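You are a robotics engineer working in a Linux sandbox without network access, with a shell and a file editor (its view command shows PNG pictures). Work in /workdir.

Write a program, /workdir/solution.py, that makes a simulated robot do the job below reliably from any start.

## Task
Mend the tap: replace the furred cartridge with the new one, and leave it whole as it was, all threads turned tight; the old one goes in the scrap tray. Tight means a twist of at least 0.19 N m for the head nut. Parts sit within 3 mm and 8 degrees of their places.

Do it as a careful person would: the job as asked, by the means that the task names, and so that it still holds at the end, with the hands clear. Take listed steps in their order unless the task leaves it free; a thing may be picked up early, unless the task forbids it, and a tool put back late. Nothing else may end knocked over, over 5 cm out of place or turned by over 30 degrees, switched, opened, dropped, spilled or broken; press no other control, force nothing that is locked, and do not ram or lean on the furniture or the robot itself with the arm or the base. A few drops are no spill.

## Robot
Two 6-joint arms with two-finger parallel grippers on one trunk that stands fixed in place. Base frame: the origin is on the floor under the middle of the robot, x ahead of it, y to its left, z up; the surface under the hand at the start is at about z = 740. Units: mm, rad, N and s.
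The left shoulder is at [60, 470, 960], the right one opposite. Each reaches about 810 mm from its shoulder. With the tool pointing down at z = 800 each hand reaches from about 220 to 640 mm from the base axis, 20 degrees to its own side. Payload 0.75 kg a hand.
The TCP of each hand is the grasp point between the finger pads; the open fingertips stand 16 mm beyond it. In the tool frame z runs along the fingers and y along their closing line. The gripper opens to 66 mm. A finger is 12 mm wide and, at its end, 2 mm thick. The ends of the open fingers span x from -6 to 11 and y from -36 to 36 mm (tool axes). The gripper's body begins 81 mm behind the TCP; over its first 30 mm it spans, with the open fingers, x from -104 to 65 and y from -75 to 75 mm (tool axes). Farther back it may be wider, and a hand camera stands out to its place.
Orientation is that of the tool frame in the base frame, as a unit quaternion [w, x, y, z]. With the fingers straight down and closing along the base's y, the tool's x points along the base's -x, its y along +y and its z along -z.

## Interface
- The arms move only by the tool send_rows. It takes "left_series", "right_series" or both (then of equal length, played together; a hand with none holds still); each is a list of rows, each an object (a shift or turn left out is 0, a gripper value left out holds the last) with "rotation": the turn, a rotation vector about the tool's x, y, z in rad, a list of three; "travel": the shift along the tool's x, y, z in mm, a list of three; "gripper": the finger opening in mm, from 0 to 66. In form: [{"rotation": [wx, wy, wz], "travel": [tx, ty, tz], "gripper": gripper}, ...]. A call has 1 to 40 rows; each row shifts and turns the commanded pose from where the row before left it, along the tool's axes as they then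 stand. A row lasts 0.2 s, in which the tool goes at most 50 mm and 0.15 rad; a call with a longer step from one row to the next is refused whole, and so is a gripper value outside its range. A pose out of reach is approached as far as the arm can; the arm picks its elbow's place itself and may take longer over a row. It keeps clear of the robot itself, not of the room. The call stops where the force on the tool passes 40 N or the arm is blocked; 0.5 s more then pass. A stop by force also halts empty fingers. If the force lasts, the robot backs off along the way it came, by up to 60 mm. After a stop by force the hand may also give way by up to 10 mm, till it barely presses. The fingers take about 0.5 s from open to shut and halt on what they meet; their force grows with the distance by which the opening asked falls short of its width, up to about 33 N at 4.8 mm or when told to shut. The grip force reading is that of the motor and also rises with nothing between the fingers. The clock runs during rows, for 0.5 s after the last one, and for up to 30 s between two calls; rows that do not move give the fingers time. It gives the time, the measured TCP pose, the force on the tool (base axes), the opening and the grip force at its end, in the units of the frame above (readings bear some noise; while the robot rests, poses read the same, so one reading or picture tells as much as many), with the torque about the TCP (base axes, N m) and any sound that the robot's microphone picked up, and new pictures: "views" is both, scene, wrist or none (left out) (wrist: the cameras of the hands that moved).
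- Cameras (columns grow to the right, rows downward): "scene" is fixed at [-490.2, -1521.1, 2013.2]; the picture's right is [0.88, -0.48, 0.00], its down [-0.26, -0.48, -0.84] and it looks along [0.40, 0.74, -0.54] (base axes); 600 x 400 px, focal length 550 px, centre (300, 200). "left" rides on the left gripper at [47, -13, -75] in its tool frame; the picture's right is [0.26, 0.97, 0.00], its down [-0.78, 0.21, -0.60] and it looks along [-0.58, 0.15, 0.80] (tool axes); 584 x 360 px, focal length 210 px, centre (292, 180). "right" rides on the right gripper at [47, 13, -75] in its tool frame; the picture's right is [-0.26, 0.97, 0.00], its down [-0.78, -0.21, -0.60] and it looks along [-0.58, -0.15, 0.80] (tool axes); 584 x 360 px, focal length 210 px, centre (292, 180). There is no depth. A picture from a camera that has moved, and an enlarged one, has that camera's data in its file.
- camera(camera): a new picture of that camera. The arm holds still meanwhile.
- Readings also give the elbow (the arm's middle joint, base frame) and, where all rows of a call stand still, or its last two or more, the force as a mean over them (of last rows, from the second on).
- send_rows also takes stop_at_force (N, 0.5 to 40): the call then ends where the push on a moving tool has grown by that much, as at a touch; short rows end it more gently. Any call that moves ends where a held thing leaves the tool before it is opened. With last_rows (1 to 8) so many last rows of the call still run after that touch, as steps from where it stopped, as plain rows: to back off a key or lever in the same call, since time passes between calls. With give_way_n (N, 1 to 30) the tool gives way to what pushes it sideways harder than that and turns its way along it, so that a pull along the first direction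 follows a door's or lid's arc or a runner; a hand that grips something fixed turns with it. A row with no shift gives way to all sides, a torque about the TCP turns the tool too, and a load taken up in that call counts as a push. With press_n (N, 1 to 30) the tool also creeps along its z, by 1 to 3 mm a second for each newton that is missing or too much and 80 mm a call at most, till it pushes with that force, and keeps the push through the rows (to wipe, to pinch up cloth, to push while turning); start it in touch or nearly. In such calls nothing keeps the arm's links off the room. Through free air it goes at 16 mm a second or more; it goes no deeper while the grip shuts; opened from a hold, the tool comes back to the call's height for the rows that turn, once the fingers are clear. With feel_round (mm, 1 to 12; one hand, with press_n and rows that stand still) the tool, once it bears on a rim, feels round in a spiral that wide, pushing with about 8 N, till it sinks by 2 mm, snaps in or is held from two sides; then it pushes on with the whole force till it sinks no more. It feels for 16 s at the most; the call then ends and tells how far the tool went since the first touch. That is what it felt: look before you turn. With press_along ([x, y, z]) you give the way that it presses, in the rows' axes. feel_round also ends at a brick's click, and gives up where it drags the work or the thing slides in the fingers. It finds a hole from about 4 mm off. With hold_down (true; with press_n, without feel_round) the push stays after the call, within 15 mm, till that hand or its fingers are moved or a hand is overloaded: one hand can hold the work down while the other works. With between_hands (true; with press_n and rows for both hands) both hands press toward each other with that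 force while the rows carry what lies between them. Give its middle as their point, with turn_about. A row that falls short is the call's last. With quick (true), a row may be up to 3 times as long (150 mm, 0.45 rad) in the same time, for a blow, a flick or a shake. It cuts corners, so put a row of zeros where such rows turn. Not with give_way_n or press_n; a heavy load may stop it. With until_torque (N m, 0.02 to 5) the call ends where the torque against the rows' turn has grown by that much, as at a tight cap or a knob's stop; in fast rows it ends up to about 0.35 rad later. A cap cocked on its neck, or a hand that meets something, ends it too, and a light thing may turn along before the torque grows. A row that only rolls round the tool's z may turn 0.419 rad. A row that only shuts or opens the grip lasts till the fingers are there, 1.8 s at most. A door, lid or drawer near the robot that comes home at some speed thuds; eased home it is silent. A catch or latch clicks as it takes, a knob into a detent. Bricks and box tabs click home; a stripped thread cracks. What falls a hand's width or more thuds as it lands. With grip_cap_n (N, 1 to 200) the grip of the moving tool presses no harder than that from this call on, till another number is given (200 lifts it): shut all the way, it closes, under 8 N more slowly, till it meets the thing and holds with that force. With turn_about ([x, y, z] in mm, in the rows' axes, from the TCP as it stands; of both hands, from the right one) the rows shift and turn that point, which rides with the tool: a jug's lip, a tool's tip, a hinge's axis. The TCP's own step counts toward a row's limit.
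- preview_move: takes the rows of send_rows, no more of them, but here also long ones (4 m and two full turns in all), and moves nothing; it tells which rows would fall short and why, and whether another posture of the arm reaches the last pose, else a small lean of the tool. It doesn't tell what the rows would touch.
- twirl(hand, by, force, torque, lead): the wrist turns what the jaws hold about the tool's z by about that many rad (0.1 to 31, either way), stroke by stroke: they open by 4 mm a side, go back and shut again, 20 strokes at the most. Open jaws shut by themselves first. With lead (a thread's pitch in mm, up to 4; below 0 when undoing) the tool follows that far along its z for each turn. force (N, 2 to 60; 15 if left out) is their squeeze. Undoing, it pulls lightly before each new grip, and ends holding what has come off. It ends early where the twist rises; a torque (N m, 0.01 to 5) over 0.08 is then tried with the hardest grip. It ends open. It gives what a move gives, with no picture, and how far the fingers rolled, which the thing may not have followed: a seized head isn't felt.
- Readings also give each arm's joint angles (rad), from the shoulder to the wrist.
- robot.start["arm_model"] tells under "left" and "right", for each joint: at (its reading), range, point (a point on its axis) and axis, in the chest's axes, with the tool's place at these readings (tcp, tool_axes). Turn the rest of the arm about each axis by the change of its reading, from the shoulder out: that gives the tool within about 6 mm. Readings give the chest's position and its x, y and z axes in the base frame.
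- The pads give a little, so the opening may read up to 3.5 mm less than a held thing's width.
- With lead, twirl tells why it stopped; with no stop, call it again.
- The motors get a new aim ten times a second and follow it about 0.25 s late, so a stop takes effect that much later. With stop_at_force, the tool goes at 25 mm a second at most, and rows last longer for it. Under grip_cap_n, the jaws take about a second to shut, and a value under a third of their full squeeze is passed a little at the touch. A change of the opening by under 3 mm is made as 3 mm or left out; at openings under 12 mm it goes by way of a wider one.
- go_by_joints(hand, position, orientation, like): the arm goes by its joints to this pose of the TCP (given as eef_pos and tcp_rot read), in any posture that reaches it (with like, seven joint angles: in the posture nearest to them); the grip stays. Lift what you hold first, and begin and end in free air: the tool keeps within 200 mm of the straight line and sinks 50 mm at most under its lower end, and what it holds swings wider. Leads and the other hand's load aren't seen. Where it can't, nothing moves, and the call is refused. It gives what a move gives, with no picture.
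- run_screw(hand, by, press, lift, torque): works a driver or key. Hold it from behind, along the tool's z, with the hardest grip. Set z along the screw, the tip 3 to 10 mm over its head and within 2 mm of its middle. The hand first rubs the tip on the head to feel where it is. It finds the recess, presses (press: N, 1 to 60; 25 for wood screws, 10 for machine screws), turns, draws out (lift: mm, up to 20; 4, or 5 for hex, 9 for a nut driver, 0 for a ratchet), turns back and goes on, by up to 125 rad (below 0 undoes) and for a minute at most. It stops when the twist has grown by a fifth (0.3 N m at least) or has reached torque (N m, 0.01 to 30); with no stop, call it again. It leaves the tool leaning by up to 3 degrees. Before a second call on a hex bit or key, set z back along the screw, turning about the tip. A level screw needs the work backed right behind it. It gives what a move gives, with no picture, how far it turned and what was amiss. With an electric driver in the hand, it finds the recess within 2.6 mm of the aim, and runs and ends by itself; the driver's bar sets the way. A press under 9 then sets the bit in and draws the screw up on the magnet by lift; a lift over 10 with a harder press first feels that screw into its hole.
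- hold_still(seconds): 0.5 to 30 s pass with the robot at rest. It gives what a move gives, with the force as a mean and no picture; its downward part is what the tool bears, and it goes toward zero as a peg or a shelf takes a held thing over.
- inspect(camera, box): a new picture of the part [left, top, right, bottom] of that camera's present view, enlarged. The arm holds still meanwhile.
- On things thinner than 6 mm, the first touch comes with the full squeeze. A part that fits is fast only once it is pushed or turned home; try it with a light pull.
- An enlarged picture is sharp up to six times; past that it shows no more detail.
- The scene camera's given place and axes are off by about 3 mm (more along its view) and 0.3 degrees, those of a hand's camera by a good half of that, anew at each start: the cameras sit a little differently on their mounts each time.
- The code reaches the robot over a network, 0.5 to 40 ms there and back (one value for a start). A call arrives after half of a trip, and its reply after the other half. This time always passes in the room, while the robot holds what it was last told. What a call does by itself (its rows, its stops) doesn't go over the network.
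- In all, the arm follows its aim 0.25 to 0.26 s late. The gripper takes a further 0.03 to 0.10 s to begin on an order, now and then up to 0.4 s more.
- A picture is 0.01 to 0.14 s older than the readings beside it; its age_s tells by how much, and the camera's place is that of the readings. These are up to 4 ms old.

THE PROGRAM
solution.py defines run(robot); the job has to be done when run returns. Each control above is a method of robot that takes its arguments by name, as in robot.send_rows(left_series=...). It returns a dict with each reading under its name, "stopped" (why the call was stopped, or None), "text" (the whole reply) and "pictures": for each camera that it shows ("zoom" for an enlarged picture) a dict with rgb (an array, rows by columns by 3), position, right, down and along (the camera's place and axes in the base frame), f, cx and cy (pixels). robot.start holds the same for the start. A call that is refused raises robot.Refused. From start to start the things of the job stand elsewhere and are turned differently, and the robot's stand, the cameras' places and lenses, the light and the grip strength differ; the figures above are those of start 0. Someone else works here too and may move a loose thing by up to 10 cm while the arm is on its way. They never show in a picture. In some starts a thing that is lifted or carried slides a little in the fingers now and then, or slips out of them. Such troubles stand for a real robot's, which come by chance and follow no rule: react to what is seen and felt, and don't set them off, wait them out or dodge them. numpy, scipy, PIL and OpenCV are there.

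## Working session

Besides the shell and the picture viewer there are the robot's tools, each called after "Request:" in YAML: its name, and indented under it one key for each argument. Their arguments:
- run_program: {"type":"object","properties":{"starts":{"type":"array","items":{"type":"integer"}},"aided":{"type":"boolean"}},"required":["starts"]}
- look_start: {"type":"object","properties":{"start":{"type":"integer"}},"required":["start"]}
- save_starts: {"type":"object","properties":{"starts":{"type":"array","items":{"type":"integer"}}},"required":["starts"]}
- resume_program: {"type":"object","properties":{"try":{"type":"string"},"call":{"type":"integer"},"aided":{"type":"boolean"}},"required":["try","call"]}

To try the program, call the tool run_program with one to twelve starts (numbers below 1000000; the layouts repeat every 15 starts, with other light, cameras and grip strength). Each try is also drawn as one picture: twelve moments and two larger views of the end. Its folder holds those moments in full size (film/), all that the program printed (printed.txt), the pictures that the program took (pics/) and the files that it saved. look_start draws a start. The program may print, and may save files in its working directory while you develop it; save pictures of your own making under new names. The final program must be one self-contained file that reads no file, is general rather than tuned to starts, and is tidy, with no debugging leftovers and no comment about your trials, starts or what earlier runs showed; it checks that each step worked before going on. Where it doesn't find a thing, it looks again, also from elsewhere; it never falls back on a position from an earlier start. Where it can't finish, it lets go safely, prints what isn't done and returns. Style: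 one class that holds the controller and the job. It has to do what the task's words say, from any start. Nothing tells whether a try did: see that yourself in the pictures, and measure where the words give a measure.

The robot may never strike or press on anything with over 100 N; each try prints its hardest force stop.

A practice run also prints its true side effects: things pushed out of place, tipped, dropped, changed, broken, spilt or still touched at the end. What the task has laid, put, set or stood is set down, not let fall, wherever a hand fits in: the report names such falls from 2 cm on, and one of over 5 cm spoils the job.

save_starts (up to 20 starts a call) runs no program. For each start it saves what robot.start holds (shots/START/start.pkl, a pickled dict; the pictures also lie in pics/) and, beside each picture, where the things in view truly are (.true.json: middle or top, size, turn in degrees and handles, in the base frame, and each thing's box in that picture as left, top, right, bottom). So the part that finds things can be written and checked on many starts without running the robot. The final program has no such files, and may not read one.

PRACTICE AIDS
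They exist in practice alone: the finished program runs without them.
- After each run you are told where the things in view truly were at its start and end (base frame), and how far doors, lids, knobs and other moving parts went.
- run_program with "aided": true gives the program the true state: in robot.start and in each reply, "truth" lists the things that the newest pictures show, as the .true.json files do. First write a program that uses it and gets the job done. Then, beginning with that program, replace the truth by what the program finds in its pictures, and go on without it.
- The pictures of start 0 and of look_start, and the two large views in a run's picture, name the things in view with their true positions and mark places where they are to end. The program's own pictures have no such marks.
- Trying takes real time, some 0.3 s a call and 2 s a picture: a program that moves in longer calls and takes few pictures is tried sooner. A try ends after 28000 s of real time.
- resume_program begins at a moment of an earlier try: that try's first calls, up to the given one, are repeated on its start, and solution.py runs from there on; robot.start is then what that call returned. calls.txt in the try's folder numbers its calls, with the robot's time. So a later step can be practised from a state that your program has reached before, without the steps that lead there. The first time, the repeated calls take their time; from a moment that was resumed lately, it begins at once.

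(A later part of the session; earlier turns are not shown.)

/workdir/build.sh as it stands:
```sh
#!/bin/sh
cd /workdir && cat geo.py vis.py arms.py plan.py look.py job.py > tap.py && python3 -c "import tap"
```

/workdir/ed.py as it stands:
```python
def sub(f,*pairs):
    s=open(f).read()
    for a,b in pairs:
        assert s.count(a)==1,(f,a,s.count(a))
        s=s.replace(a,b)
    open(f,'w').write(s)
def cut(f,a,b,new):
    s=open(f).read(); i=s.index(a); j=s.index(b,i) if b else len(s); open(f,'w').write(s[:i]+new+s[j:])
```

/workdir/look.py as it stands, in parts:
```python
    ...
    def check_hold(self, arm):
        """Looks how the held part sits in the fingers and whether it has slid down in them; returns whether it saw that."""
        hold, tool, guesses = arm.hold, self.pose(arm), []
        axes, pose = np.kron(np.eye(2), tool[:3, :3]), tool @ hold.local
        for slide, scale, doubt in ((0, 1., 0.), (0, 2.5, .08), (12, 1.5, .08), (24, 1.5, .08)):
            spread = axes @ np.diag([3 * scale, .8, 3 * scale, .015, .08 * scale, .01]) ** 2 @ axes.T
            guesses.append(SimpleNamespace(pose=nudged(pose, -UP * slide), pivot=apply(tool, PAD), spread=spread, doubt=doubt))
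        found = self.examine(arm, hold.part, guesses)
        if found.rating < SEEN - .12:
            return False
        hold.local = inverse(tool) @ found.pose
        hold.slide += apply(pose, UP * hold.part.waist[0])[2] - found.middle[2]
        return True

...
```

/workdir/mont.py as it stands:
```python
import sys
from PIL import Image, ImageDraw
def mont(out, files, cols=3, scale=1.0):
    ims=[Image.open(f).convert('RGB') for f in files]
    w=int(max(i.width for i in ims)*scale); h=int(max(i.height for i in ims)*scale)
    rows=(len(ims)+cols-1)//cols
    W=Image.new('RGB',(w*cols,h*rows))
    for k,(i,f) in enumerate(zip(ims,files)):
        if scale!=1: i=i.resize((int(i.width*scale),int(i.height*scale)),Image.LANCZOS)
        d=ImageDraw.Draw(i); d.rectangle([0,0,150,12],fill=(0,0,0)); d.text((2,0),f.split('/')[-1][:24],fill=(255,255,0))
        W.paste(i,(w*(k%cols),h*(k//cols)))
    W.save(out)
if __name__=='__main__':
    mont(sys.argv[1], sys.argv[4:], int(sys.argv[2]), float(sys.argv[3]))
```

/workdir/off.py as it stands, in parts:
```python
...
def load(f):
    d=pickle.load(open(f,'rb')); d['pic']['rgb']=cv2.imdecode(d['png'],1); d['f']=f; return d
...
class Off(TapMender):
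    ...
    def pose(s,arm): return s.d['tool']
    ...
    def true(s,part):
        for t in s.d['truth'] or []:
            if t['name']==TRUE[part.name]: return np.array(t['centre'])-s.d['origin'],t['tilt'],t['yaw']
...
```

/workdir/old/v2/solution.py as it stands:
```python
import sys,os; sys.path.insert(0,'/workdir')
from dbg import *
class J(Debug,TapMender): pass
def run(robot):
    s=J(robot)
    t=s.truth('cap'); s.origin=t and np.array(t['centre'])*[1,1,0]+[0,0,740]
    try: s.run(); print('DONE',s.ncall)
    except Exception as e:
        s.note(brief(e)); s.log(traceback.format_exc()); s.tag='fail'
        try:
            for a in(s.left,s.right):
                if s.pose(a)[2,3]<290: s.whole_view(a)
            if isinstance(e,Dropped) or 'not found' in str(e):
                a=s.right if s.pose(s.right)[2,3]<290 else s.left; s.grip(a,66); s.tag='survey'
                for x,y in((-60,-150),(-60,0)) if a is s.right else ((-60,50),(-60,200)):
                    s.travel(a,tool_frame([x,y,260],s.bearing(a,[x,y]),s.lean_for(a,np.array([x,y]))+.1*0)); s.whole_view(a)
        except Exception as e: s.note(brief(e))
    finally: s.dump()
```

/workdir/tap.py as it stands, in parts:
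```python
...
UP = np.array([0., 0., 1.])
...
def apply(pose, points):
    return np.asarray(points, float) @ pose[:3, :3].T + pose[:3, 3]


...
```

```bash
cd /workdir && ls runs | tail -20 && cat solution.py && grep -n "ring\|====\|STOP\|Trouble" runs/036_start4/log.txt | cut -c1-200 | sed -n 1,90p
```

```text
032_start3
032_start7
032_start9
033_start10
033_start5
033_start6
033_start8
034_start10
034_start5
034_start6
034_start8
035_start10
035_start2
035_start6
035_start8
036_start10
036_start2
036_start4
036_start7
037_start4
import sys,os; sys.path.insert(0,'/workdir')
from dbg import *
class J(Debug,TapMender):
    off=3.5
    def note(s,*a): s.log(*a)
    def grip_pose(s,part,h,l):
        p=super().grip_pose(part,h,l); return nudged(p,-p[:3,0]*(s.off-3.5))
def run(robot):
    s=J.resume(robot,'036_start4',232); arm=s.right
    try:
        for s.off in (1.5,-.5,5.5,7.5,-2.5,3.5,.5):
            try:
                s.take(arm,s.ring); print(s.off,'lean %.2f up %.2f'%(attitude(s.pose(arm))[1],upright_lean(arm.hold.local[:3,2])),apply(arm.hold.local,UP*4.75),arm.gap)
                s.set_down(arm,[(0,np.array([-147,-213,0.]))])
            except Trouble as e: print(s.off,e); s.recover(); s.ring.placed or s.search(s.ring)
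    finally: s.dump()
1:#0 ==== calibrate left t=0
9:#15 ==== find_tray  t=31
11:#18 ==== calibrate right t=36
19:#33 ==== take_off cap t=66
27:#49 Trouble: the right arm cannot reach that far in take_off>fetch>travel>move
28:#49 ==== recover  t=85
33:#73 ==== unscrew  t=108
43:#149 ==== take_off nut t=219
56:#182 ==== take_off ring t=257
61:#210 t=284 close ring r p=[  0.5   1.8 152.7] Fz=-0.2 Tz=-0.07 gap=28.8 q=[0.89, 0.74, 0.99, 0.01, 1.41, 0.02]
69:#224 t=304 let go ring r p=[-143.3 -208.8   22.4] Fz=9.5 Tz=0.07 gap=28.8 q=[0.83, 0.48, 2.06, 0.01, 0.97, 0.02]
75:#256 t=338 close ring r p=[-147.3 -210.8   19.6] Fz=0.1 Tz=-0.09 gap=28.8 q=[0.81, 0.32, 2.34, 0.09, 0.5, -0.82]
81:#266 t=355 let go ring r p=[-144.1 -209.1   24.6] Fz=7.9 Tz=0.07 gap=28.6 q=[0.83, 0.48, 2.06, 0.01, 0.98, 0.02]
87:#296 t=387 close ring r p=[-147.4 -210.3   19.7] Fz=-0.3 Tz=0.0 gap=29.1 q=[0.81, 0.32, 2.35, 0.09, 0.49, -0.82]
93:#307 t=405 let go ring r p=[-142.6 -209.1   19.8] Fz=8.0 Tz=-0.09 gap=29.0 q=[0.83, 0.48, 2.07, 0.01, 0.95, 0.01]
99:#339 t=439 close ring r p=[-147.9 -213.3   20. ] Fz=2.3 Tz=0.15 gap=29.3 q=[0.81, 0.32, 2.36, 0.08, 0.49, -0.79]
105:#350 t=457 let go ring r p=[-145.4 -209.7   22.4] Fz=7.8 Tz=0.05 gap=29.3 q=[0.83, 0.48, 2.06, 0.01, 0.99, 0.01]
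111:#380 t=489 close ring r p=[-148.9 -211.7   20. ] Fz=1.2 Tz=-0.02 gap=28.6 q=[0.81, 0.32, 2.36, 0.1, 0.49, -0.83]
117:#391 t=507 let go ring r p=[-144.4 -209.9   24.6] Fz=13.4 Tz=-0.04 gap=28.6 q=[0.83, 0.48, 2.06, 0.01, 0.99, 0.01]
123:#422 t=538 close ring r p=[-148.9 -211.5   20.1] Fz=1.2 Tz=-0.03 gap=29.3 q=[0.81, 0.32, 2.36, 0.1, 0.49, -0.83]
129:#434 t=557 let go ring r p=[-144.8 -209.8   19.4] Fz=12.0 Tz=-0.08 gap=28.8 q=[0.83, 0.48, 2.07, 0.01, 0.95, 0.01]
135:#480 t=600 close ring r p=[-149.2 -213.    21.5] Fz=0.1 Tz=0.01 gap=29.5 q=[0.81, 0.3, 2.37, 0.11, 0.46, -0.84]
141:#492 t=619 let go ring r p=[-143.6 -206.5   24.5] Fz=7.5 Tz=0.0 gap=29.5 q=[0.83, 0.46, 2.07, 0.02, 0.96, 0.01]
147:#521 t=649 close ring r p=[-149.3 -211.1   20.7] Fz=1.2 Tz=-0.01 gap=29.8 q=[0.81, 0.31, 2.35, 0.09, 0.49, -0.82]
153:#532 t=667 let go ring r p=[-145.8 -210.    21.4] Fz=8.7 Tz=-0.04 gap=30.0 q=[0.83, 0.47, 2.07, 0.01, 0.96, 0.01]
156:#540 Trouble: the ring cannot be taken upright in take_off>fetch
157:#540 ==== recover  t=680
158:#545 ==== scrap  t=688
173:#586 ==== put_on new cartridge t=738
188:#631 ==== put_on ring t=784
192:#657 Trouble: the right arm was stopped (out of reach) in put_on>fetch>take>feel_ring>settle>follow
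193:#657 ==== recover  t=813
194:#662 ==== put_on ring t=821
198:#693 t=855 close ring r p=[-149.4 -216.8   20.7] Fz=0.3 Tz=-0.07 gap=29.4 q=[0.85, 0.31, 2.36, -0.07, 0.48, 0.86]
204:#700 Trouble: the right arm cannot reach that far in put_on>seat>move
205:#700 ==== recover  t=866
207:#718 t=889 let go ring r p=[-145.6 -209.9   21.3] Fz=9.5 Tz=0.02 gap=28.8 q=[0.82, 0.49, 2.06, 0.02, 0.98, 0.02]
210:#726 ==== put_on ring t=903
214:#754 t=926 close ring r p=[-150.4 -212.    20.9] Fz=0.3 Tz=-0.02 gap=28.8 q=[0.81, 0.31, 2.36, 0.1, 0.49, -0.82]
220:#766 t=944 let go ring r p=[-143.4 -209.5   22.7] Fz=11.3 Tz=-0.01 gap=28.8 q=[0.82, 0.49, 2.05, 0.01, 0.98, 0.01]
226:#797 t=978 close ring r p=[-146.9 -211.7   20.6] Fz=0.2 Tz=-0.09 gap=29.3 q=[0.8, 0.32, 2.34, 0.09, 0.5, -0.82]
232:#808 t=996 let go ring r p=[-143.5 -210.3   23.8] Fz=7.9 Tz=0.13 gap=29.3 q=[0.82, 0.48, 2.05, 0.02, 0.98, 0.01]
238:#850 t=1037 close ring r p=[-147.1 -211.2   20.9] Fz=0.3 Tz=-0.05 gap=28.6 q=[0.8, 0.32, 2.34, 0.09, 0.51, -0.82]
244:#861 t=1054 let go ring r p=[-144.3 -209.2   25.8] Fz=12.1 Tz=0.09 gap=28.6 q=[0.83, 0.47, 2.06, 0.01, 0.98, 0.02]
250:#891 t=1086 close ring r p=[-148.6 -211.    20.4] Fz=1.7 Tz=-0.09 gap=29.1 q=[0.81, 0.32, 2.35, 0.09, 0.49, -0.82]
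256:#902 t=1104 let go ring r p=[-142.4 -207.    20.8] Fz=9.4 Tz=0.12 gap=28.8 q=[0.83, 0.48, 2.06, 0.02, 0.95, 0.01]
262:#931 t=1136 close ring r p=[-148.1 -209.4   20.2] Fz=-0.9 Tz=-0.09 gap=29.0 q=[0.81, 0.32, 2.34, 0.09, 0.49, -0.82]
268:#942 t=1154 let go ring r p=[-144.3 -209.5   20.7] Fz=13.2 Tz=0.07 gap=28.8 q=[0.82, 0.49, 2.06, 0.02, 0.97, 0.01]
274:#976 t=1189 close ring r p=[-149.3 -212.7   21. ] Fz=5.1 Tz=0.21 gap=29.4 q=[0.81, 0.31, 2.36, 0.09, 0.47, -0.82]
280:#988 t=1208 let go ring r p=[-145.3 -210.3   19.3] Fz=13.9 Tz=0.05 gap=29.1 q=[0.83, 0.49, 2.06, 0.01, 0.97, 0.02]
286:#1019 t=1241 close ring r p=[-149.8 -212.1   20.5] Fz=0.4 Tz=0.0 gap=29.7 q=[0.81, 0.32, 2.35, 0.1, 0.49, -0.83]
292:#1030 t=1259 let go ring r p=[-143.  -208.8   21.1] Fz=9.0 Tz=-0.03 gap=29.5 q=[0.82, 0.48, 2.07, 0.01, 0.95, 0.02]
298:#1064 t=1294 close ring r p=[-148.1 -211.3   20.6] Fz=1.8 Tz=0.02 gap=29.8 q=[0.81, 0.32, 2.35, 0.1, 0.48, -0.82]
304:#1074 t=1311 let go ring r p=[-144.8 -209.1   23.4] Fz=10.4 Tz=-0.05 gap=29.8 q=[0.83, 0.47, 2.07, 0.02, 0.96, 0.02]
307:#1082 Trouble: the ring cannot be taken upright in put_on>fetch
308:#1082 ==== recover  t=1324
309:#1087 ==== put_on ring t=1332
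313:#1106 t=1350 close ring r p=[-147.9 -208.8   21.7] Fz=-0.3 Tz=-0.04 gap=29.5 q=[0.81, 0.32, 2.34, 0.09, 0.49, -0.81]
319:#1117 t=1368 let go ring r p=[-142.8 -207.2   21.9] Fz=8.6 Tz=0.1 gap=29.5 q=[0.82, 0.47, 2.08, 0.02, 0.93, 0.02]
325:#1144 t=1397 close ring r p=[-149.8 -210.6   20.6] Fz=0.1 Tz=-0.03 gap=28.7 q=[0.81, 0.32, 2.35, 0.09, 0.49, -0.82]
331:#1155 t=1415 let go ring r p=[-143.8 -208.8   23.3] Fz=13.1 Tz=0.02 gap=28.7 q=[0.83, 0.48, 2.06, 0.01, 0.97, 0.01]
337:#1188 t=1450 close ring r p=[-148.2 -211.    20.7] Fz=0.5 Tz=-0.01 gap=29.1 q=[0.81, 0.32, 2.35, 0.09, 0.48, -0.83]
343:#1199 t=1468 let go ring r p=[-145.3 -210.    20.5] Fz=9.0 Tz=-0.04 gap=28.8 q=[0.83, 0.48, 2.06, 0.01, 0.96, 0.02]
349:#1232 t=1511 close ring r p=[-150.2 -213.2   21. ] Fz=2.3 Tz=-0.02 gap=29.5 q=[0.81, 0.31, 2.36, 0.1, 0.48, -0.83]
355:#1243 t=1529 let go ring r p=[-143.8 -208.6   21.2] Fz=8.4 Tz=-0.1 gap=29.5 q=[0.83, 0.48, 2.06, 0.01, 0.96, 0.02]
361:#1275 t=1562 close ring r p=[-149.3 -211.8   20.7] Fz=1.5 Tz=-0.02 gap=29.8 q=[0.81, 0.32, 2.35, 0.1, 0.49, -0.83]
367:#1285 t=1579 let go ring r p=[-142.9 -206.3   23.5] Fz=8.1 Tz=-0.02 gap=28.8 q=[0.83, 0.48, 2.06, 0.01, 0.96, 0.02]
373:#1319 t=1612 close ring r p=[-147.4 -208.6   20.7] Fz=0.8 Tz=-0.11 gap=28.7 q=[0.81, 0.32, 2.34, 0.09, 0.5, -0.81]
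379:#1330 t=1631 let go ring r p=[-143.7 -208.6   23.7] Fz=11.4 Tz=-0.09 gap=28.7 q=[0.83, 0.48, 2.06, 0.01, 0.98, 0.02]
385:#1370 t=1670 close ring r p=[-146.5 -209.6   20.6] Fz=-0.8 Tz=-0.02 gap=29.3 q=[0.81, 0.32, 2.35, 0.1, 0.48, -0.82]
391:#1380 t=1682 let go ring r p=[-146.  -207.9   17.9] Fz=15.3 Tz=0.03 gap=28.8 q=[0.96, 0.46, 2.12, -0.24, 0.88, -0.4]
397:#1412 t=1710 close ring r p=[-146.6 -213.9   20.4] Fz=0.2 Tz=-0.02 gap=28.8 q=[0.8, 0.32, 2.35, 0.09, 0.49, -0.82]
403:#1424 t=1729 let go ring r p=[-143.3 -208.7   22.5] Fz=12.5 Tz=-0.04 gap=28.8 q=[0.83, 0.48, 2.06, 0.01, 0.97, 0.02]
406:#1432 Trouble: the ring cannot be taken upright in put_on>fetch
407:#1432 ==== recover  t=1743
408:#1437 ==== put_on ring t=1751
412:#1457 t=1769 close ring r p=[-146.9 -210.2   20.8] Fz=0.1 Tz=0.01 gap=29.4 q=[0.81, 0.32, 2.34, 0.08, 0.5, -0.81]
418:#1468 t=1786 let go ring r p=[-144.8 -209.5   20.5] Fz=8.1 Tz=-0.08 gap=29.4 q=[0.83, 0.49, 2.06, 0.01, 0.97, 0.02]
424:#1502 t=1821 close ring r p=[-149.3 -212.    20.5] Fz=4.2 Tz=-0.02 gap=29.7 q=[0.81, 0.32, 2.36, 0.1, 0.48, -0.82]
430:#1514 t=1840 let go ring r p=[-144.  -209.4   21. ] Fz=9.8 Tz=-0.05 gap=29.7 q=[0.83, 0.48, 2.07, 0.01, 0.96, 0.02]
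436:#1552 t=1877 close ring r p=[-148.6 -210.9   20.6] Fz=1.2 Tz=0.12 gap=29.8 q=[0.81, 0.32, 2.35, 0.09, 0.48, -0.82]
442:#1564 t=1895 let go ring r p=[-144.1 -207.5   21.9] Fz=10.0 Tz=-0.08 gap=28.8 q=[0.83, 0.48, 2.06, 0.01, 0.96, 0.02]
448:#1595 t=1929 close ring r p=[-148.8 -209.8   20.6] Fz=1.0 Tz=-0.03 gap=29.4 q=[0.81, 0.32, 2.34, 0.09, 0.49, -0.82]
454:#1605 t=1946 let go ring r p=[-144.2 -209.5   23.6] Fz=8.7 Tz=0.0 gap=29.4 q=[0.82, 0.48, 2.06, 0.02, 0.98, 0.02]
460:#1639 t=1980 close ring r p=[-148.5 -210.8   20.8] Fz=0.4 Tz=0.01 gap=29.8 q=[0.81, 0.32, 2.35, 0.1, 0.48, -0.81]
466:#1650 t=1998 let go ring r p=[-144.3 -208.7   21.8] Fz=10.1 Tz=-0.14 gap=29.8 q=[0.83, 0.48, 2.07, 0.01, 0.96, 0.02]
472:#1679 t=2029 close ring r p=[-149.4 -210.2   20.5] Fz=2.8 Tz=-0.06 gap=29.7 q=[0.81, 0.32, 2.35, 0.09, 0.49, -0.82]
478:#1690 t=2047 let go ring r p=[-145.2 -207.6   21.3] Fz=10.5 Tz=0.1 gap=29.8 q=[0.83, 0.48, 2.07, 0.02, 0.95, 0.01]
484:#1721 t=2079 close ring r p=[-151.4 -211.3   21.1] Fz=1.1 Tz=0.06 gap=29.0 q=[0.82, 0.31, 2.36, 0.09, 0.48, -0.82]
490:#1732 Trouble: the right arm was stopped (out of reach) in put_on>fetch>set_aside>set_down>lower>follow
```

```bash
cd /workdir && cat sol_stage.py mkstage.py; grep -h "held_rin" runs/0{2,3}*/log.txt | cut -c1-130 | head -60
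```

```text
import sys,os; sys.path.insert(0,'/workdir')
from dbg import *
CFG=json.load(open('/workdir/stage.json'))
class J(Debug,TapMender):
    def scan(s,*a):
        if s.ncall>1000: raise RuntimeError('too long')
        return super().scan(*a)
    fuse=None; plan=(); trick=None
    def flipping(s,part): return s.plan.get('flip')==part.name and abs(part.pose[2,2])<.5
    def flip(s,part): part.pose=stand(apply(part.pose,UP*2*part.waist[0]),-part.pose[:3,2])
    def grips(s,arm,part):
        f=s.flipping(part) and arm.hold is None
        if f: s.flip(part)
        try: return super().grips(arm,part)
        finally:
            if f: s.flip(part)
    def check_hold(s,arm): return not getattr(arm.hold,'fake',0) and super().check_hold(arm)
    def let_go(s,arm,pose=None):
        h=arm.hold; super().let_go(arm,pose)
        if getattr(h,'fake',0):
            if s.stands(h.part): s.plan.pop('flip'); s.put(h.part,h.part.pose,False); raise Trouble('staged flip')
            s.flip(h.part)
    def close_on(s,arm,part):
        f=s.flipping(part)
        if f: s.flip(part)
        s.close_on2(arm,part); arm.hold.fake=f
    def close_on2(s,arm,part):
        s.count=getattr(s,'count',Counter()); s.count[part.name[:3]]+=1; key=part.name[:3]+str(s.count[part.name[:3]])
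        up=s.plan.get('slid',{}).get(key,0)
        if up: s.move(arm,nudged(s.pose(arm),UP*up),6.,.8); s.note('STAGED slide',key,up)
        super().close_on(arm,part); s.fuse=None
        if up: arm.hold.local=inverse(s.pose(arm))@nudged(s.pose(arm)@arm.hold.local,UP*up)
        v=s.plan.get(key)
        if v is not None and not isinstance(v,list): s.fuse=v
    def take(s,arm,part):
        super().take(arm,part); v=s.plan.get(part.name[:3]+str(s.count[part.name[:3]]))
        if isinstance(v,list):   # [x,y,z,lean change]: tip the part over there and drop it from z
            x,y,z,dl=v; h,l=attitude(s.pose(arm)); s.make_way(arm); P=np.array([x,y,0.]); s.travel(arm,s.hub(arm,P)); b=s.bearing(arm,P)
            s.travel(arm,tool_frame(P+UP*(z+30),b,l+dl)); s.move(arm,tool_frame(P+UP*z,b,l+dl)); s.drop(arm)
    def drop(s,arm):
        h=arm.hold; arm.hold=None; s.note('STAGED drop',h.part.name[:3],'from',(s.pose(arm)@h.local)[:3,3].round())
        s.grip(arm,min(arm.gap+8,66)); s.send(arm,[],rest=2); s.put(h.part,s.pose(arm)@h.local,False); raise Trouble('    staged')
    def follow(s,arm,path,*a,**k):
        if arm.hold and s.fuse is not None:
            P=np.array([s.pose(arm)[:3,3]]+[true_tool(arm,q)[0][:3,3] for q in path]); d=np.cumsum(np.linalg.norm(np.diff(P,axis=0),axis=1))
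            if d[-1]>s.fuse:
                n=int(np.argmax(d>s.fuse))+1; s.fuse=None; super().follow(arm,path[:n],*a,**k); s.drop(arm)
            s.fuse-=d[-1]
        super().follow(arm,path,*a,**k)
    def put_on(s,part):
        key='mv'+part.name[:3]
        if key in s.plan:
            d=s.plan.pop(key); s.put(part,nudged(part.pose,np.r_[d,0])); s.note('STAGED belief',key,d)
        super().put_on(part)
    def feel_ring(s,arm,grip):
        super().feel_ring(arm,grip)
        if s.plan.pop('deep',0): s.move(arm,nudged(s.pose(arm),-6*UP),3.); s.note('STAGED deep')
def stage(s,robot):
    t=s.truth('cap'); key=min(CFG,key=lambda k:np.abs(np.array(CFG[k]['eef'])-robot.start['right_eef_pos']-0).sum()+np.abs(np.array(CFG[k]['tap'])-t['centre'][:2]).sum())
    s.plan=CFG[key]['plan']; s.origin=np.array(t['centre'])*[1,1,0]+[0,0,740]
def run(robot):
    s=J(robot); stage(s,robot)
    try: s.run(); print('calls',s.ncall)
    except Exception as e:
        s.note(brief(e)); s.log(traceback.format_exc())
    finally: s.dump()
import sys,json,pickle,numpy as np
TAP={0:(396,-90),8:(396,-90),1:(446,-40),6:(446,-40),13:(446,-40),2:(396,10),3:(396,10),4:(396,-40),5:(396,-40),11:(396,-40),7:(446,-90),10:(446,-90),12:(446,-90),14:(446,-90),9:(396,60)}
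plans=eval(sys.argv[1])
json.dump({k:dict(eef=list(map(float,pickle.load(open(f'/workdir/shots/{k%15}/start.pkl','rb'))['right_eef_pos'])),tap=TAP[k%15],plan=p) for k,p in plans.items()},open('/workdir/stage.json','w'))
#192 held_rin ok step=[-2.2 -0.1  0.2] [ 0.1 -0.8  0. ] share=0.52 good=37 at [  50.3 -133.1  106.7] gap=29.6
#204 held_rin ok step=[-0.9 -0.3  0.5] [ 0.2  1.  -0. ] share=0.56 good=37 at [  50.2 -134.1  105.4] gap=28.7
#173 held_rin ok step=[-0.8 -0.4  0.4] [-0.4 -0.6 -0. ] share=0.74 good=47 at [  49.9 -134.6  105.6] gap=29.2
#180 held_rin ok step=[-1.2 -0.3  0.9] [-0.1 -0.8 -0. ] share=0.58 good=38 at [  51.1 -135.8  103.3] gap=29.2
#213 held_rin ok step=[-1.2  0.   0.8] [0. 2. 0.] share=0.56 good=35 at [  47.1 -134.8  104.6] gap=28.6
#184 held_rin ok step=[-0.9 -0.2  0.4] [-0.  -0.1 -0. ] share=0.68 good=36 at [  49.5 -135.9  103.7] gap=28.6
#198 held_rin ok step=[-2.6 -0.2  0.6] [ 0.1  0.6 -0. ] share=0.63 good=44 at [  50.1 -133.2  105.7] gap=29.2
#181 held_rin ok step=[-1.7 -0.1  0.6] [-0.   0.6  0. ] share=0.48 good=26 at [  49.9 -133.9  104.7] gap=28.7
#217 held_rin ok step=[-1.  -0.4 -1.1] [-0.  -0.9 -0. ] share=0.54 good=36 at [  50.  -132.8  107.1] gap=29.4
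#194 held_rin ok step=[-1.4 -0.3  1.2] [-0.2 -0.7  0. ] share=0.63 good=44 at [  50.4 -135.3  102.2] gap=29.2
#232 held_rin ok step=[-1.7 -0.6 -0.2] [ 0.2 -2.1 -0. ] share=0.51 good=33 at [  51.3 -132.6  107.5] gap=29.0
#200 held_rin ok step=[-1.6 -0.3  0.6] [-0.1  0.8  0. ] share=0.48 good=32 at [  49.4 -136.3  104. ] gap=28.8
#210 held_rin ok step=[-0.6 -0.2  0.6] [-0.1 -0.6 -0. ] w=0.49 sh=0.52 su=0.4 at [  48.8 -135.1  109.8] ax [-0. -0. 10.]
#180 held_rin ok step=[-1.4 -0.5  0.5] [-0.2 -0.5 -0. ] w=0.73 sh=0.72 su=0.8 at [  49.8 -135.1  111. ] ax [-0. -0. 10.]
#230 held_rin ok step=[-2.4 -0.4  0.6] [-0.  -0.4 -0. ] w=0.58 sh=0.58 su=0.9 at [  50.4 -134.8  111.1] ax [-0. -0. 10.]
#428 held_rin ok step=[3.7 0.  3.4] [  0.1 -18.6  -0. ] w=0.62 sh=0.65 su=4.4 at [ -0.5   0.5 187.1] ax [-1. -3.  9.]
#202 !! held_rin r=1.08 step=[1.9 0.6 0. ] [  0. -13.   0.] at [  48. -135.  110.] ax [-2. -0. 10.]
#232 held_rin r=1.27 step=[-2.1 -0.5  0.3] [-0.  1.  0.] at [  48. -134.  111.] ax [ 0.  0. 10.]
#208 held_rin r=1.13 step=[-1.6 -0.3  0.2] [ 0.  1. -0.] at [  51. -134.  110.] ax [ 0.  0. 10.]
#244 held_rin r=1.07 step=[ 0.2 -0.3  0.3] [ 0. -1. -0.] at [  46. -138.  108.] ax [-0.  0. 10.]
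#218 held_rin r=1.25 step=[-1.7 -0.7  1.1] [-0. -0. -0.] at [  51. -132.  111.] ax [ 0. -0. 10.]
#379 held_rin r=1.27 step=[-1.  -0.   0.5] [ 0. -0. -0.] at [  1.   0. 189.] ax [-0.  0. 10.]
#186 held_rin r=1.43 step=[-0.5 -0.7  0.6] [-0. -1. -0.] at [  50. -135.  111.] ax [-0. -0. 10.]
#201 held_rin r=0.98 step=[-2.  -0.3  0.9] [ 0.  0. -0.] at [  51. -133.  110.] ax [ 0.  0. 10.]
#196 held_rin r=1.15 step=[-0.5 -0.5 -0.3] [-0. -1. -0.] at [  49. -135.  112.] ax [-0. -0. 10.]
#429 held_rin r=1.04 step=[-2.  -0.4  1.1] [ 0.  1. -0.] at [  2.  -1. 188.] ax [ 0.  0. 10.]
#232 held_rin r=1.22 step=[-1.2 -0.4  0.1] [-0.  2.  0.] at [  50. -135.  110.] ax [ 0.  0. 10.]
#577 held_rin r=1.03 step=[-0.6 -0.1 -0.3] [0. 0. 0.] at [-185.  -53.   50.] ax [  1. -10.   0.]
#656 held_rin r=1.17 step=[0.2 0.2 0.6] [ 0. -1. -0.] at [-188. -134.   43.] ax [-0.  1. 10.]
#698 held_rin r=1.28 step=[-1.9  0.   0.4] [ 0.  2. -0.] at [  0.   2. 183.] ax [ 0.  0. 10.]
#338 held_rin r=1.25 step=[-0.6 -0.5  0.1] [-0. -1. -0.] at [  49. -135.  110.] ax [-0. -0. 10.]
#204 held_rin r=1.12 step=[-0.7 -0.4 -0.1] [-0. -1. -0.] at [  48. -134.  112.] ax [-0. -0. 10.]
#1229 held_rin r=1.09 step=[-1.3 -0.6  3.8] [ 0. -3.  0.] at [  3.  -2. 184.] ax [-0. -0. 10.]
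#208 held_rin r=1.18 step=[-0.4 -0.2  0. ] [-0.  2.  0.] at [  48. -135.  110.] ax [ 0.  0. 10.]
#286 held_rin r=1.25 step=[ 0.8 -0.5  1.2] [-0.  0.  0.] at [  49. -136.  109.] ax [ 0. -0. 10.]
#344 held_rin r=1.05 step=[-0.1 -0.5  0.3] [-0. -0.  0.] at [  48. -134.  110.] ax [ 0. -0. 10.]
#209 held_rin r=1.07 step=[-1.4 -0.1  0.6] [-0. -0. -0.] at [  49. -134.  111.] ax [-0. -0. 10.]
#415 held_rin r=1.08 step=[-2.1 -0.2  0.8] [ 0.  1. -0.] at [  49. -134.  108.] ax [ 0.  0. 10.]
#235 held_rin r=1.18 step=[-1.5 -0.2  0.5] [ 0. -0. -0.] at [  50. -136.  108.] ax [-0.  0. 10.]
#393 held_rin r=1.27 step=[-0.5 -0.3  0.6] [ 0. -1.  0.] at [  48. -135.  109.] ax [-0. -0. 10.]
#198 held_rin r=1.32 step=[-0.4 -0.3 -0.3] [-0.  1.  0.] at [ -1.  -1. 215.] ax [ 0.  0. 10.]
#203 held_rin r=1.14 step=[ 0.3  0.  -0.1] [ 0. -1.  0.] at [  46. -134.  108.] ax [-0. -0. 10.]
#428 held_rin r=0.79 step=[-1.6 -0.3  0.7] [-0.  1.  0.] at [  2.  -0. 210.] ax [ 0.  0. 10.]
#433 held_rin r=1.14 step=[ 0.1 -0.  -0.2] [ 0. -0. -0.] at [  49. -134.  113.] ax [-0. -0. 10.]
#214 !! held_rin r=1.09 step=[2.9 0.3 1.1] [  0. -20.   0.] at [ -2.  -1. 214.] ax [-2. -3.  9.]
#217 held_rin r=1.40 step=[-0.1 -0.1  0.7] [ 0. -1.  0.] at [-148. -214.   40.] ax [-0. -0. 10.]
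#258 !! held_rin r=1.31 step=[2.6 0.3 1.4] [  0. -18.   0.] at [-148. -213.   84.] ax [ 0. -3.  9.]
#262 held_rin r=1.42 step=[ 0.6 -0.   1.8] [ 0. -2.  0.] at [-151. -215.   38.] ax [-0. -0. 10.]
#298 !! held_rin r=1.43 step=[  6.8   0.2 -10.7] [  0. -18.   0.] at [-146. -213.   84.] ax [-0. -3.  9.]
#302 held_rin r=1.54 step=[0.1 0.1 0.4] [ 0. -2.  0.] at [-150. -212.   39.] ax [-0. -0. 10.]
#341 !! held_rin r=1.40 step=[3.  0.2 1.3] [  0. -20.   0.] at [-147. -215.   84.] ax [-0. -4.  9.]
#345 held_rin r=1.42 step=[-0.1  0.1  0.5] [ 0. -1.  0.] at [-148. -213.   38.] ax [-0. -0. 10.]
#382 !! held_rin r=1.41 step=[2.9 0.2 1.7] [  0. -20.   0.] at [-147. -212.   85.] ax [-0. -4.  9.]
#386 held_rin r=1.53 step=[-0.   0.1  1.9] [ 0. -0.  0.] at [-150. -213.   37.] ax [-0. -0. 10.]
#424 !! held_rin r=1.44 step=[4.3 0.1 1.3] [  0. -19.   0.] at [-147. -214.   85.] ax [-0. -4.  9.]
#428 held_rin r=1.51 step=[-0.   0.   0.3] [ 0. -0.  0.] at [-150. -213.   39.] ax [-0. -0. 10.]
#482 !! held_rin r=1.37 step=[4.4 0.2 1.4] [  0. -20.   0.] at [-149. -216.   85.] ax [-0. -4.  9.]
#486 held_rin r=1.49 step=[0.  0.1 0. ] [ 0. -0.  0.] at [-150. -213.   39.] ax [-0. -0. 10.]
#523 !! held_rin r=1.45 step=[4.5 0.1 1.1] [  0. -19.   0.] at [-148. -214.   84.] ax [-0. -3.  9.]
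#527 held_rin r=1.49 step=[-0.1  0.1  0.3] [ 0. -0.  0.] at [-152. -213.   38.] ax [-0.  0. 10.]
```

```bash
cd /workdir && sed -n 56,68p runs/036_start4/log.txt | cut -c1-200; sed -n 188,208p runs/036_start4/log.txt | cut -c1-200; cat runs/037_start4/printed.txt; cat tr.py
```

```text
#182 ==== take_off ring t=257
#187 sight r at [  1.   1. 170.] ok=True good=133 whole=0.56 shift=[ 0.2 -0.   0. ] rot=[ 0.  0. -0.]
#188 at_rin r=1.38 step=[-1.  -0.9  0.5] [ 0.  0. -0.] at [ -1.  -1. 137.] ax [ 0. -0. 10.]
#188       w=0.69 sh=0.69 su=0.6 guess [  0.   0. 137.] gap=51.1  true [ -1.  -1. 137.] tilt 0
#198 lower 7(1,-0|2) 6(0,0|4) 3(-0,0|3) 1(-1,-0|4) 1(-0,-0|7) 1(-0,0|9) -> 1.0
#210 t=284 close ring r p=[  0.5   1.8 152.7] Fz=-0.2 Tz=-0.07 gap=28.8 q=[0.89, 0.74, 0.99, 0.01, 1.41, 0.02]
#212 held_old r=0.68 step=[1.2 0.  0.9] [ 1. -2. -0.] at [ -1.  -1. 126.] ax [-0. -0. 10.]
#212       w=0.30 sh=0.39 su=1.4 guess [  0.   0. 127.] gap=28.8  true [ -1.  -1. 132.] tilt 1
#214 !! held_rin r=1.09 step=[2.9 0.3 1.1] [  0. -20.   0.] at [ -2.  -1. 214.] ax [-2. -3.  9.]
#214       w=0.50 sh=0.67 su=1.9 guess [ -1.5  -1.3 223.3] gap=28.8  true [ -1.  -1. 213.] tilt 0
#217 held_rin r=1.40 step=[-0.1 -0.1  0.7] [ 0. -1.  0.] at [-148. -214.   40.] ax [-0. -0. 10.]
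#217       w=0.60 sh=0.80 su=0.4 guess [-146.  -212.    50.1] gap=28.8  true [-149. -215.   42.] tilt 19
#224 lower 12(3,2|2) 7(2,1|2) 4(2,1|3) 3(1,0|10) -> 2.6
#631 ==== put_on ring t=784
#636 at_rin r=1.51 step=[-0.6 -0.4 -0. ] [ 1. -0.  0.] at [-152. -216.    4.] ax [-0. -0. 10.]
#636       w=0.65 sh=0.86 su=0.6 guess [-151.8 -215.9    4.2] gap=51.0  true [-153. -217.    5.] tilt 0
#652 lower 5(-1,0|3) 4(-1,-0|3) 2(-1,0|4) 1(-1,-0|4) -1(-1,-0|6) -1(-0,-0|15) -> -0.5
#657 Trouble: the right arm was stopped (out of reach) in put_on>fetch>take>feel_ring>settle>follow
#657 ==== recover  t=813
#662 ==== put_on ring t=821
#667 at_rin r=1.60 step=[-0.3 -0.3  0. ] [ 0. -0. -0.] at [-153. -217.    4.] ax [-0. -0. 10.]
#667       w=0.75 sh=0.85 su=0.2 guess [-152.4 -216.3    4.2] gap=51.0  true [-153. -218.    5.] tilt 0
#681 lower 4(-1,-3|2) 4(-1,-2|1) 3(-1,-2|3) 0(-1,-2|2) -0(0,-0|2) -1(1,0|13) -> -0.6
#693 t=855 close ring r p=[-149.4 -216.8   20.7] Fz=0.3 Tz=-0.07 gap=29.4 q=[0.85, 0.31, 2.36, -0.07, 0.48, 0.86]
#695 held_rin r=1.53 step=[-1.9 -0.3  0.2] [-0.  0.  0.] at [-151. -217.   86.] ax [-0. -0. 10.]
#695       w=0.77 sh=0.76 su=0.8 guess [-152.3 -216.4   96.1] gap=29.4  true [-151. -217.   86.] tilt 0
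#699 sight r at [  2.   0. 201.] ok=True good=132 whole=0.69 shift=[-0.1  0.2  0.1] rot=[ 0. -0. -0.]
#700 !! held_rin r=1.15 step=[3.9 0.5 2.1] [  0. -20.   0.] at [  0.  -1. 183.] ax [-2. -3.  9.]
#700       w=0.57 sh=0.66 su=2.0 guess [  0.1  -1.6 194.7] gap=29.0  true [  1.  -2. 184.] tilt 2
#700 Trouble: the right arm cannot reach that far in put_on>seat>move
#700 ==== recover  t=866
#718 lower 29(1,1|2) 26(1,0|3) 23(1,0|3) 21(1,0|3) 18(0,-0|7) 15(-1,-1|10) -> 15.5
#718 t=889 let go ring r p=[-145.6 -209.9   21.3] Fz=9.5 Tz=0.02 gap=28.8 q=[0.82, 0.49, 2.06, 0.02, 0.98, 0.02]
#726 at_rin r=1.50 step=[ 1.2  0.8 -0.4] [ 0. -0. -0.] at [-150. -215.    5.] ax [-0. -0. 10.]
1.5 lean 0.05 up -0.32 [ 1.3  0.1 16.8] 28.8
-0.5 lean 0.05 up -0.33 [ 1.3  0.1 17.4] 29.3
5.5 lean 0.07 up -0.28 [ 6.5  0.1 16.7] 29.7
7.5 lean 0.04 up -0.26 [ 8.4  0.  16. ] 29.7
-2.5 lean 0.05 up 0.07 [-2.6 -0.1 16.6] 28.6
3.5 lean 0.04 up -0.30 [ 3.9  0.2 20.8] 28.6
0.5 lean 0.05 up -0.31 [ 0.5  0.3 16.7] 29.1
import sys,pickle,numpy as np
sys.path.insert(0,'/workdir'); from tap import *
np.set_printoptions(precision=2,suppress=True,linewidth=200)
d=pickle.load(open(f'runs/{sys.argv[1]}/trace.pkl','rb')); a,b=map(int,sys.argv[2:4])
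for t in d['trace']:
    if a<=t['n']<=b and t['control']=='send_rows':
        side='left' if 'left_series' in t['kw'] else 'right'; arm=d[side]; q=t['q'+side[0]]; T=true_tool(arm,q,t['x'+side[0]])[0]; c=t['c'+side[0]]
        txt=[l for l in t['r']['text'].split('\n') if 'reach' in l or 'stopped' in l.lower() or 'heard' in l]
        print(t['n'],side[0],len(t['kw'][side+'_series']),T[:3,3].round().astype(int),np.array(attitude(T)),'q',q,'dc %.2f'%np.abs(c-q).max(),'Fz',t['r'][side+'_wrist_force'][2],'g',t['r'][side+'_finger_gap'],' '.join(txt)[:int(sys.argv[4]) if len(sys.argv)>4 else 150])
```

```bash
cd /workdir && grep -A1 "held_rin" runs/036_start4/log.txt | grep -v "^--" | cut -c1-150 | sed -n 5,16p; grep -A1 "held_rin" runs/037_start4/log.txt | grep -v "^--" | cut -c1-150 | head -14; python3 mont.py /tmp/m.png 2 1.0 runs/036_start4/dbg/0214_held_rin.jpg runs/036_start4/dbg/0258_held_rin.jpg runs/036_start4/dbg/0695_held_rin.jpg runs/036_start4/dbg/0700_held_rin.jpg
```

```text
#258 !! held_rin r=1.31 step=[2.6 0.3 1.4] [  0. -18.   0.] at [-148. -213.   84.] ax [ 0. -3.  9.]
#258       w=0.53 sh=0.86 su=1.7 guess [-147.6 -214.5   94.3] gap=28.8  true [-148. -214.   85.] tilt 0
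#262 held_rin r=1.42 step=[ 0.6 -0.   1.8] [ 0. -2.  0.] at [-151. -215.   38.] ax [-0. -0. 10.]
#262       w=0.63 sh=0.79 su=0.8 guess [-148.6 -212.8   50.1] gap=28.6  true [-151. -216.   39.] tilt 18
#298 !! held_rin r=1.43 step=[  6.8   0.2 -10.7] [  0. -18.   0.] at [-146. -213.   84.] ax [-0. -3.  9.]
#298       w=0.64 sh=0.87 su=3.9 guess [-145.6 -211.5   94.6] gap=29.1  true [-146. -213.   85.] tilt 0
#302 held_rin r=1.54 step=[0.1 0.1 0.4] [ 0. -2.  0.] at [-150. -212.   39.] ax [-0. -0. 10.]
#302       w=0.70 sh=0.84 su=0.5 guess [-146.8 -208.8   49. ] gap=29.1  true [-150. -213.   40.] tilt 19
#341 !! held_rin r=1.40 step=[3.  0.2 1.3] [  0. -20.   0.] at [-147. -215.   84.] ax [-0. -4.  9.]
#341       w=0.62 sh=0.86 su=1.9 guess [-147.  -215.4   95.1] gap=29.3  true [-148. -215.   86.] tilt 0
#345 held_rin r=1.42 step=[-0.1  0.1  0.5] [ 0. -1.  0.] at [-148. -213.   38.] ax [-0. -0. 10.]
#345       w=0.62 sh=0.80 su=0.3 guess [-146.4 -210.8   48.8] gap=29.3  true [-149. -214.   39.] tilt 20
#258 held_rin r=1.35 step=[3.2 0.2 2.3] [  0. -20.   0.] at [-147. -213.   84.] ax [ 0. -4.  9.]
#258       w=0.58 sh=0.86 su=1.9 guess [-146.8 -214.7   94.3] gap=28.8  true [-147. -213.   85.] tilt 0
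#262 held_rin r=1.43 step=[-0.6 -0.   1.8] [ 0. -2.  0.] at [-146. -211.   39.] ax [-0. -0. 10.]
#262       w=0.61 sh=0.82 su=0.7 guess [-145.2 -210.4   51.1] gap=28.6  true [-146. -212.   40.] tilt 22
#309 held_rin r=1.38 step=[5.2 0.1 2.7] [  0. -21.   0.] at [-144. -212.   84.] ax [ 0. -4.  9.]
#309       w=0.62 sh=0.83 su=2.0 guess [-143.6 -214.4   95.1] gap=29.3  true [-144. -213.   86.] tilt 0
#313 held_rin r=1.38 step=[-0.1 -0.   0.5] [ 0. -0.  0.] at [-146. -213.   39.] ax [-0. -0. 10.]
#313       w=0.60 sh=0.78 su=0.3 guess [-144.3 -211.3   50.3] gap=29.3  true [-146. -214.   40.] tilt 22
#354 held_rin r=1.42 step=[ 3.6  0.2 -0.3] [  0. -19.   0.] at [-141. -213.   85.] ax [-0. -3.  9.]
#354       w=0.63 sh=0.87 su=1.8 guess [-140.7 -210.5   96. ] gap=29.7  true [-141. -214.   86.] tilt 0
#356 held_rin r=1.52 step=[-0.   0.1  0.4] [ 0. -1.  0.] at [-147. -213.   37.] ax [-0. -0. 10.]
#356       w=0.63 sh=0.89 su=0.3 guess [-147.2 -206.8   46.8] gap=29.7  true [-148. -214.   38.] tilt 20
#393 held_rin r=1.48 step=[ 3.7  0.1 -0.8] [  0. -17.   0.] at [-146. -212.   86.] ax [ 0. -3. 10.]
#393       w=0.67 sh=0.90 su=1.6 guess [-145.5 -206.8   95.8] gap=29.7  true [-146. -212.   86.] tilt 0
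```

View /tmp/m.png

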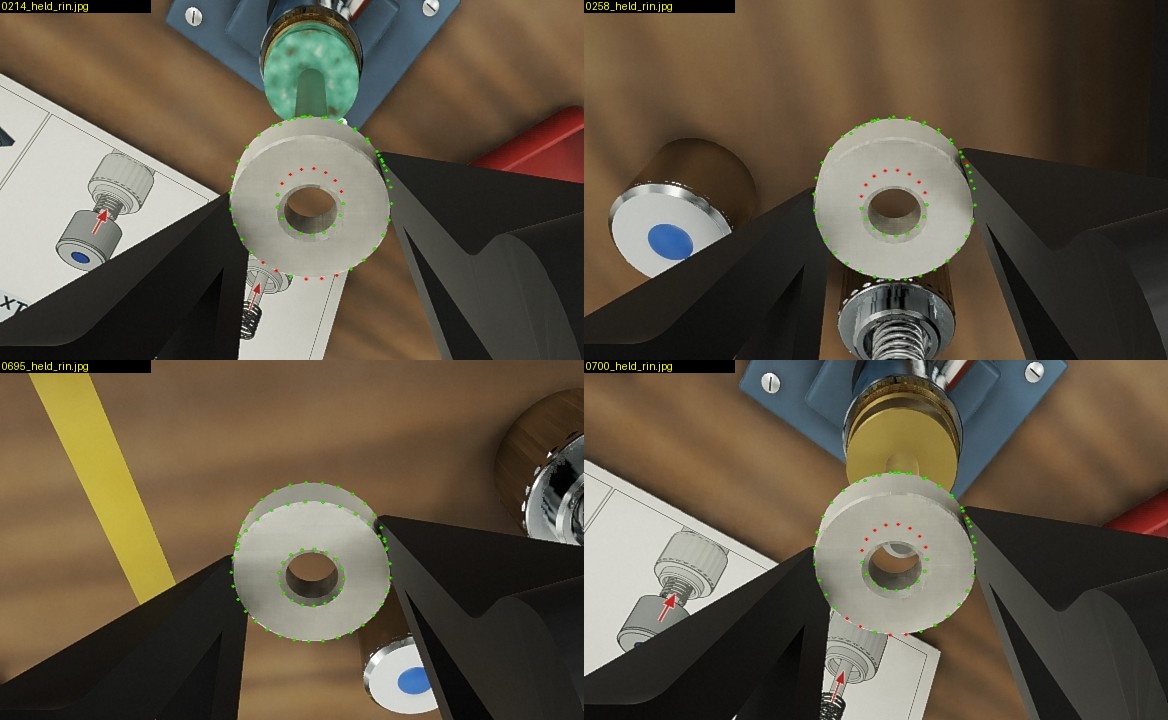

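```bash
cd /workdir && cat b10.py off.py; ls runs/*/shots/*held_rin* | wc -l
```

```text
from off import *
from multiprocessing import Pool
def job(f):
    d=load(f)
    if not d['hold'] or d['origin'] is None: return
    s=Off(d); name,local=d['hold']; p=s.part[name[:3]]
    if name[:3]!=f[-7:-4]: return
    s.arm.hold=SimpleNamespace(part=p,local=local.copy(),slide=0.); R=[]; ex=s.examine
    def examine(*a): R.append(ex(*a)); return R[-1]
    s.examine=examine; ok=s.check_hold(s.arm); t=s.true(p)
    if t: return f,name,R[0].rating,s.arm.hold.slide,apply(R[0].pose,UP*max(x[1] for x in p.drums)/2)-t[0]
if __name__=='__main__':
    R=[r for r in Pool(2).map(job,sorted(glob.glob('runs/03[1-5]_start*/shots/*held_*')),4) if r]
    for n in TRUE:
        S=[r for r in R if r[1]==n]; print(n,len(S),np.percentile([r[2] for r in S],[0,10,50]).round(2).tolist())
    for r in R:
        if r[2]<.6 or abs(r[3])>5 or np.linalg.norm(r[4])>7: print(r[0][5:-4].replace('/shots/',' '),round(r[2],2),round(r[3]),r[4].round())
# offline stand-in: a TapMender whose arm sees a saved shot
import glob,pickle,sys,time,re,numpy as np,cv2,tap
from tap import *
from dbg import draw,TRUE
cv2.setNumThreads(1)
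np.set_printoptions(precision=1,suppress=True,linewidth=200)
START=pickle.load(open('/workdir/shots/0/start.pkl','rb'))
def load(f):
    d=pickle.load(open(f,'rb')); d['pic']['rgb']=cv2.imdecode(d['png'],1); d['f']=f; return d
tap.true_camera=lambda arm,q,x=None: arm.cam
class Off(TapMender):
    def __init__(s,d):
        super().__init__(SimpleNamespace(start=START)); s.d=d; s.arm=a=getattr(s,d['arm']); a.cam=d['cam']; a.gap=d['gap']
        for q in s.parts: q.pose,q.placed=d["parts"][q.name][:2]
        s.tray=d['tray'] if np.ndim(d['tray'])==2 else None; s.part={q.name[:3]:q for q in s.parts}
        if d['origin'] is not None:
            for b in s.arms: b.x[15:17]=b.points[1,:2]-d['origin'][:2]
    def pose(s,arm): return s.d['tool']
    def enlarge(s,*a,**k): return s.d['pic']
    def whole_view(s,*a): return s.d['pic']
    def true(s,part):
        for t in s.d['truth'] or []:
            if t['name']==TRUE[part.name]: return np.array(t['centre'])-s.d['origin'],t['tilt'],t['yaw']
    def overlay(s,part,pose): return draw(s.d['pic'],s.d['cam'],lathe(s.drums(part),pose,s.d['cam'][:3,3]))
def montage(ims,cols,out='/tmp/a.png',scale=1.):
    h=max(i.shape[0] for i in ims); w=max(i.shape[1] for i in ims); rows=-(-len(ims)//cols); M=np.zeros((rows*h,cols*w,3),np.uint8)
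    for k,i in enumerate(ims): M[k//cols*h:k//cols*h+i.shape[0],k%cols*w:k%cols*w+i.shape[1]]=i
    cv2.imwrite(out,cv2.resize(M,None,fx=scale,fy=scale,interpolation=cv2.INTER_AREA))
def label(im,t):
    im=np.ascontiguousarray(im); cv2.rectangle(im,(0,0),(8*len(t),16),(0,0,0),-1); cv2.putText(im,t,(2,12),0,.42,(0,255,255),1); return im
152
```

```bash
cd /workdir && python3 - <<'E'
from ed import *
sub('look.py',("""            spread = axes @ np.diag([3 * scale, .8, 3 * scale, .015, .08 * scale, .01]) ** 2 @ axes.T
""","""            sway = .015 if hold.part is self.ring else .08 * scale  # the flat ring's tilt hardly shows
            spread = axes @ np.diag([3 * scale, .8, 3 * scale, .015, sway, .01]) ** 2 @ axes.T
"""))
E
./build.sh; cat > b11.py <<'E'
from off import *
from multiprocessing import Pool
def job(f):
    d=load(f)
    if not d['hold'] or d['origin'] is None: return
    s=Off(d); name,local=d['hold']; p=s.part[name[:3]]
    if name[:3]!=f[-7:-4]: return
    t=s.true(p)
    if not t: return
    prior=np.degrees(np.arccos(abs((d['tool']@local)[2,2])))
    s.arm.hold=SimpleNamespace(part=p,local=local.copy(),slide=0.); R=[]; ex=s.examine
    def examine(*a): R.append(ex(*a)); return R[-1]
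    s.examine=examine; ok=s.check_hold(s.arm)
    return f,name,R[0].rating,s.arm.hold.slide,apply(R[0].pose,UP*max(x[1] for x in p.drums)/2)-t[0],prior,np.degrees(np.arccos(abs(R[0].pose[2,2]))),min(t[1],180-t[1])
if __name__=='__main__':
    R=[r for r in Pool(2).map(job,sorted(glob.glob('runs/*/shots/*held_'+sys.argv[1]+'*')),4) if r]
    G=[r for r in R if abs(r[5]-r[7])<8]
    print(len(R),len(G),np.percentile([r[2] for r in G],[0,10,50]).round(2).tolist(),np.percentile(np.abs([r[4] for r in G]),[50,95,100],axis=0))
    for r in G:
        if r[2]<.7 or abs(r[3])>5 or np.linalg.norm(r[4])>5 or abs(r[6]-r[7])>5: print(r[0][5:-4].replace('/shots/',' '),round(r[2],2),round(r[3]),r[4].round(),np.round(r[5:]))
    print('bad prior',[(r[0][5:15],r[0][-17:-13],np.round(r[5:]).tolist()) for r in R if abs(r[5]-r[7])>=8 and '036_start4' not in r[0] and '037' not in r[0]])
E
time python3 b11.py rin
```

```text
multiprocessing.pool.RemoteTraceback: 
"""
Traceback (most recent call last):
  File "/workdir/b11.py", line 6, in job
    s=Off(d); name,local=d['hold']; p=s.part[name[:3]]
  File "/workdir/off.py", line 14, in __init__
    for q in s.parts: q.pose,q.placed=d["parts"][q.name][:2]
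                                      ~~~~~~~~~~^^^^^^^^
KeyError: 'spring'
"""

The above exception was the direct cause of the following exception:

Traceback (most recent call last):
  File "/workdir/b11.py", line 16, in <module>
    R=[r for r in Pool(2).map(job,sorted(glob.glob('runs/*/shots/*held_'+sys.argv[1]+'*')),4) if r]
                  ~~~~~~~~~~~^^^^^^^^^^^^^^^^^^^^^^^^^^^^^^^^^^^^^^^^^^^^^^^^^^^^^^^^^^^^^^^^
KeyError: 'spring'

real	0m22.226s
user	0m42.437s
sys	0m0.523s
```

```bash
cd /workdir && sed -i "s/    if not d\['hold'\] or d\['origin'\] is None: return/    if not d['hold'] or d['origin'] is None or 'spring' not in d['parts']: return/" b11.py && time python3 b11.py rin
```

```text
142 97 [0.79, 1.05, 1.23] [[0.4 0.7 0.5]
 [1.3 1.5 1.1]
 [2.2 6.6 1.4]]
033_start6 0656_held_rin 1.12 1 [ 2.  7. -1.] [8. 7. 8.]
bad prior [('029_start4', '0428', [0.0, 0.0, 21.0]), ('034_start1', '1229', [1.0, 1.0, 14.0])]
real	0m21.143s
user	0m40.888s
sys	0m0.455s
```

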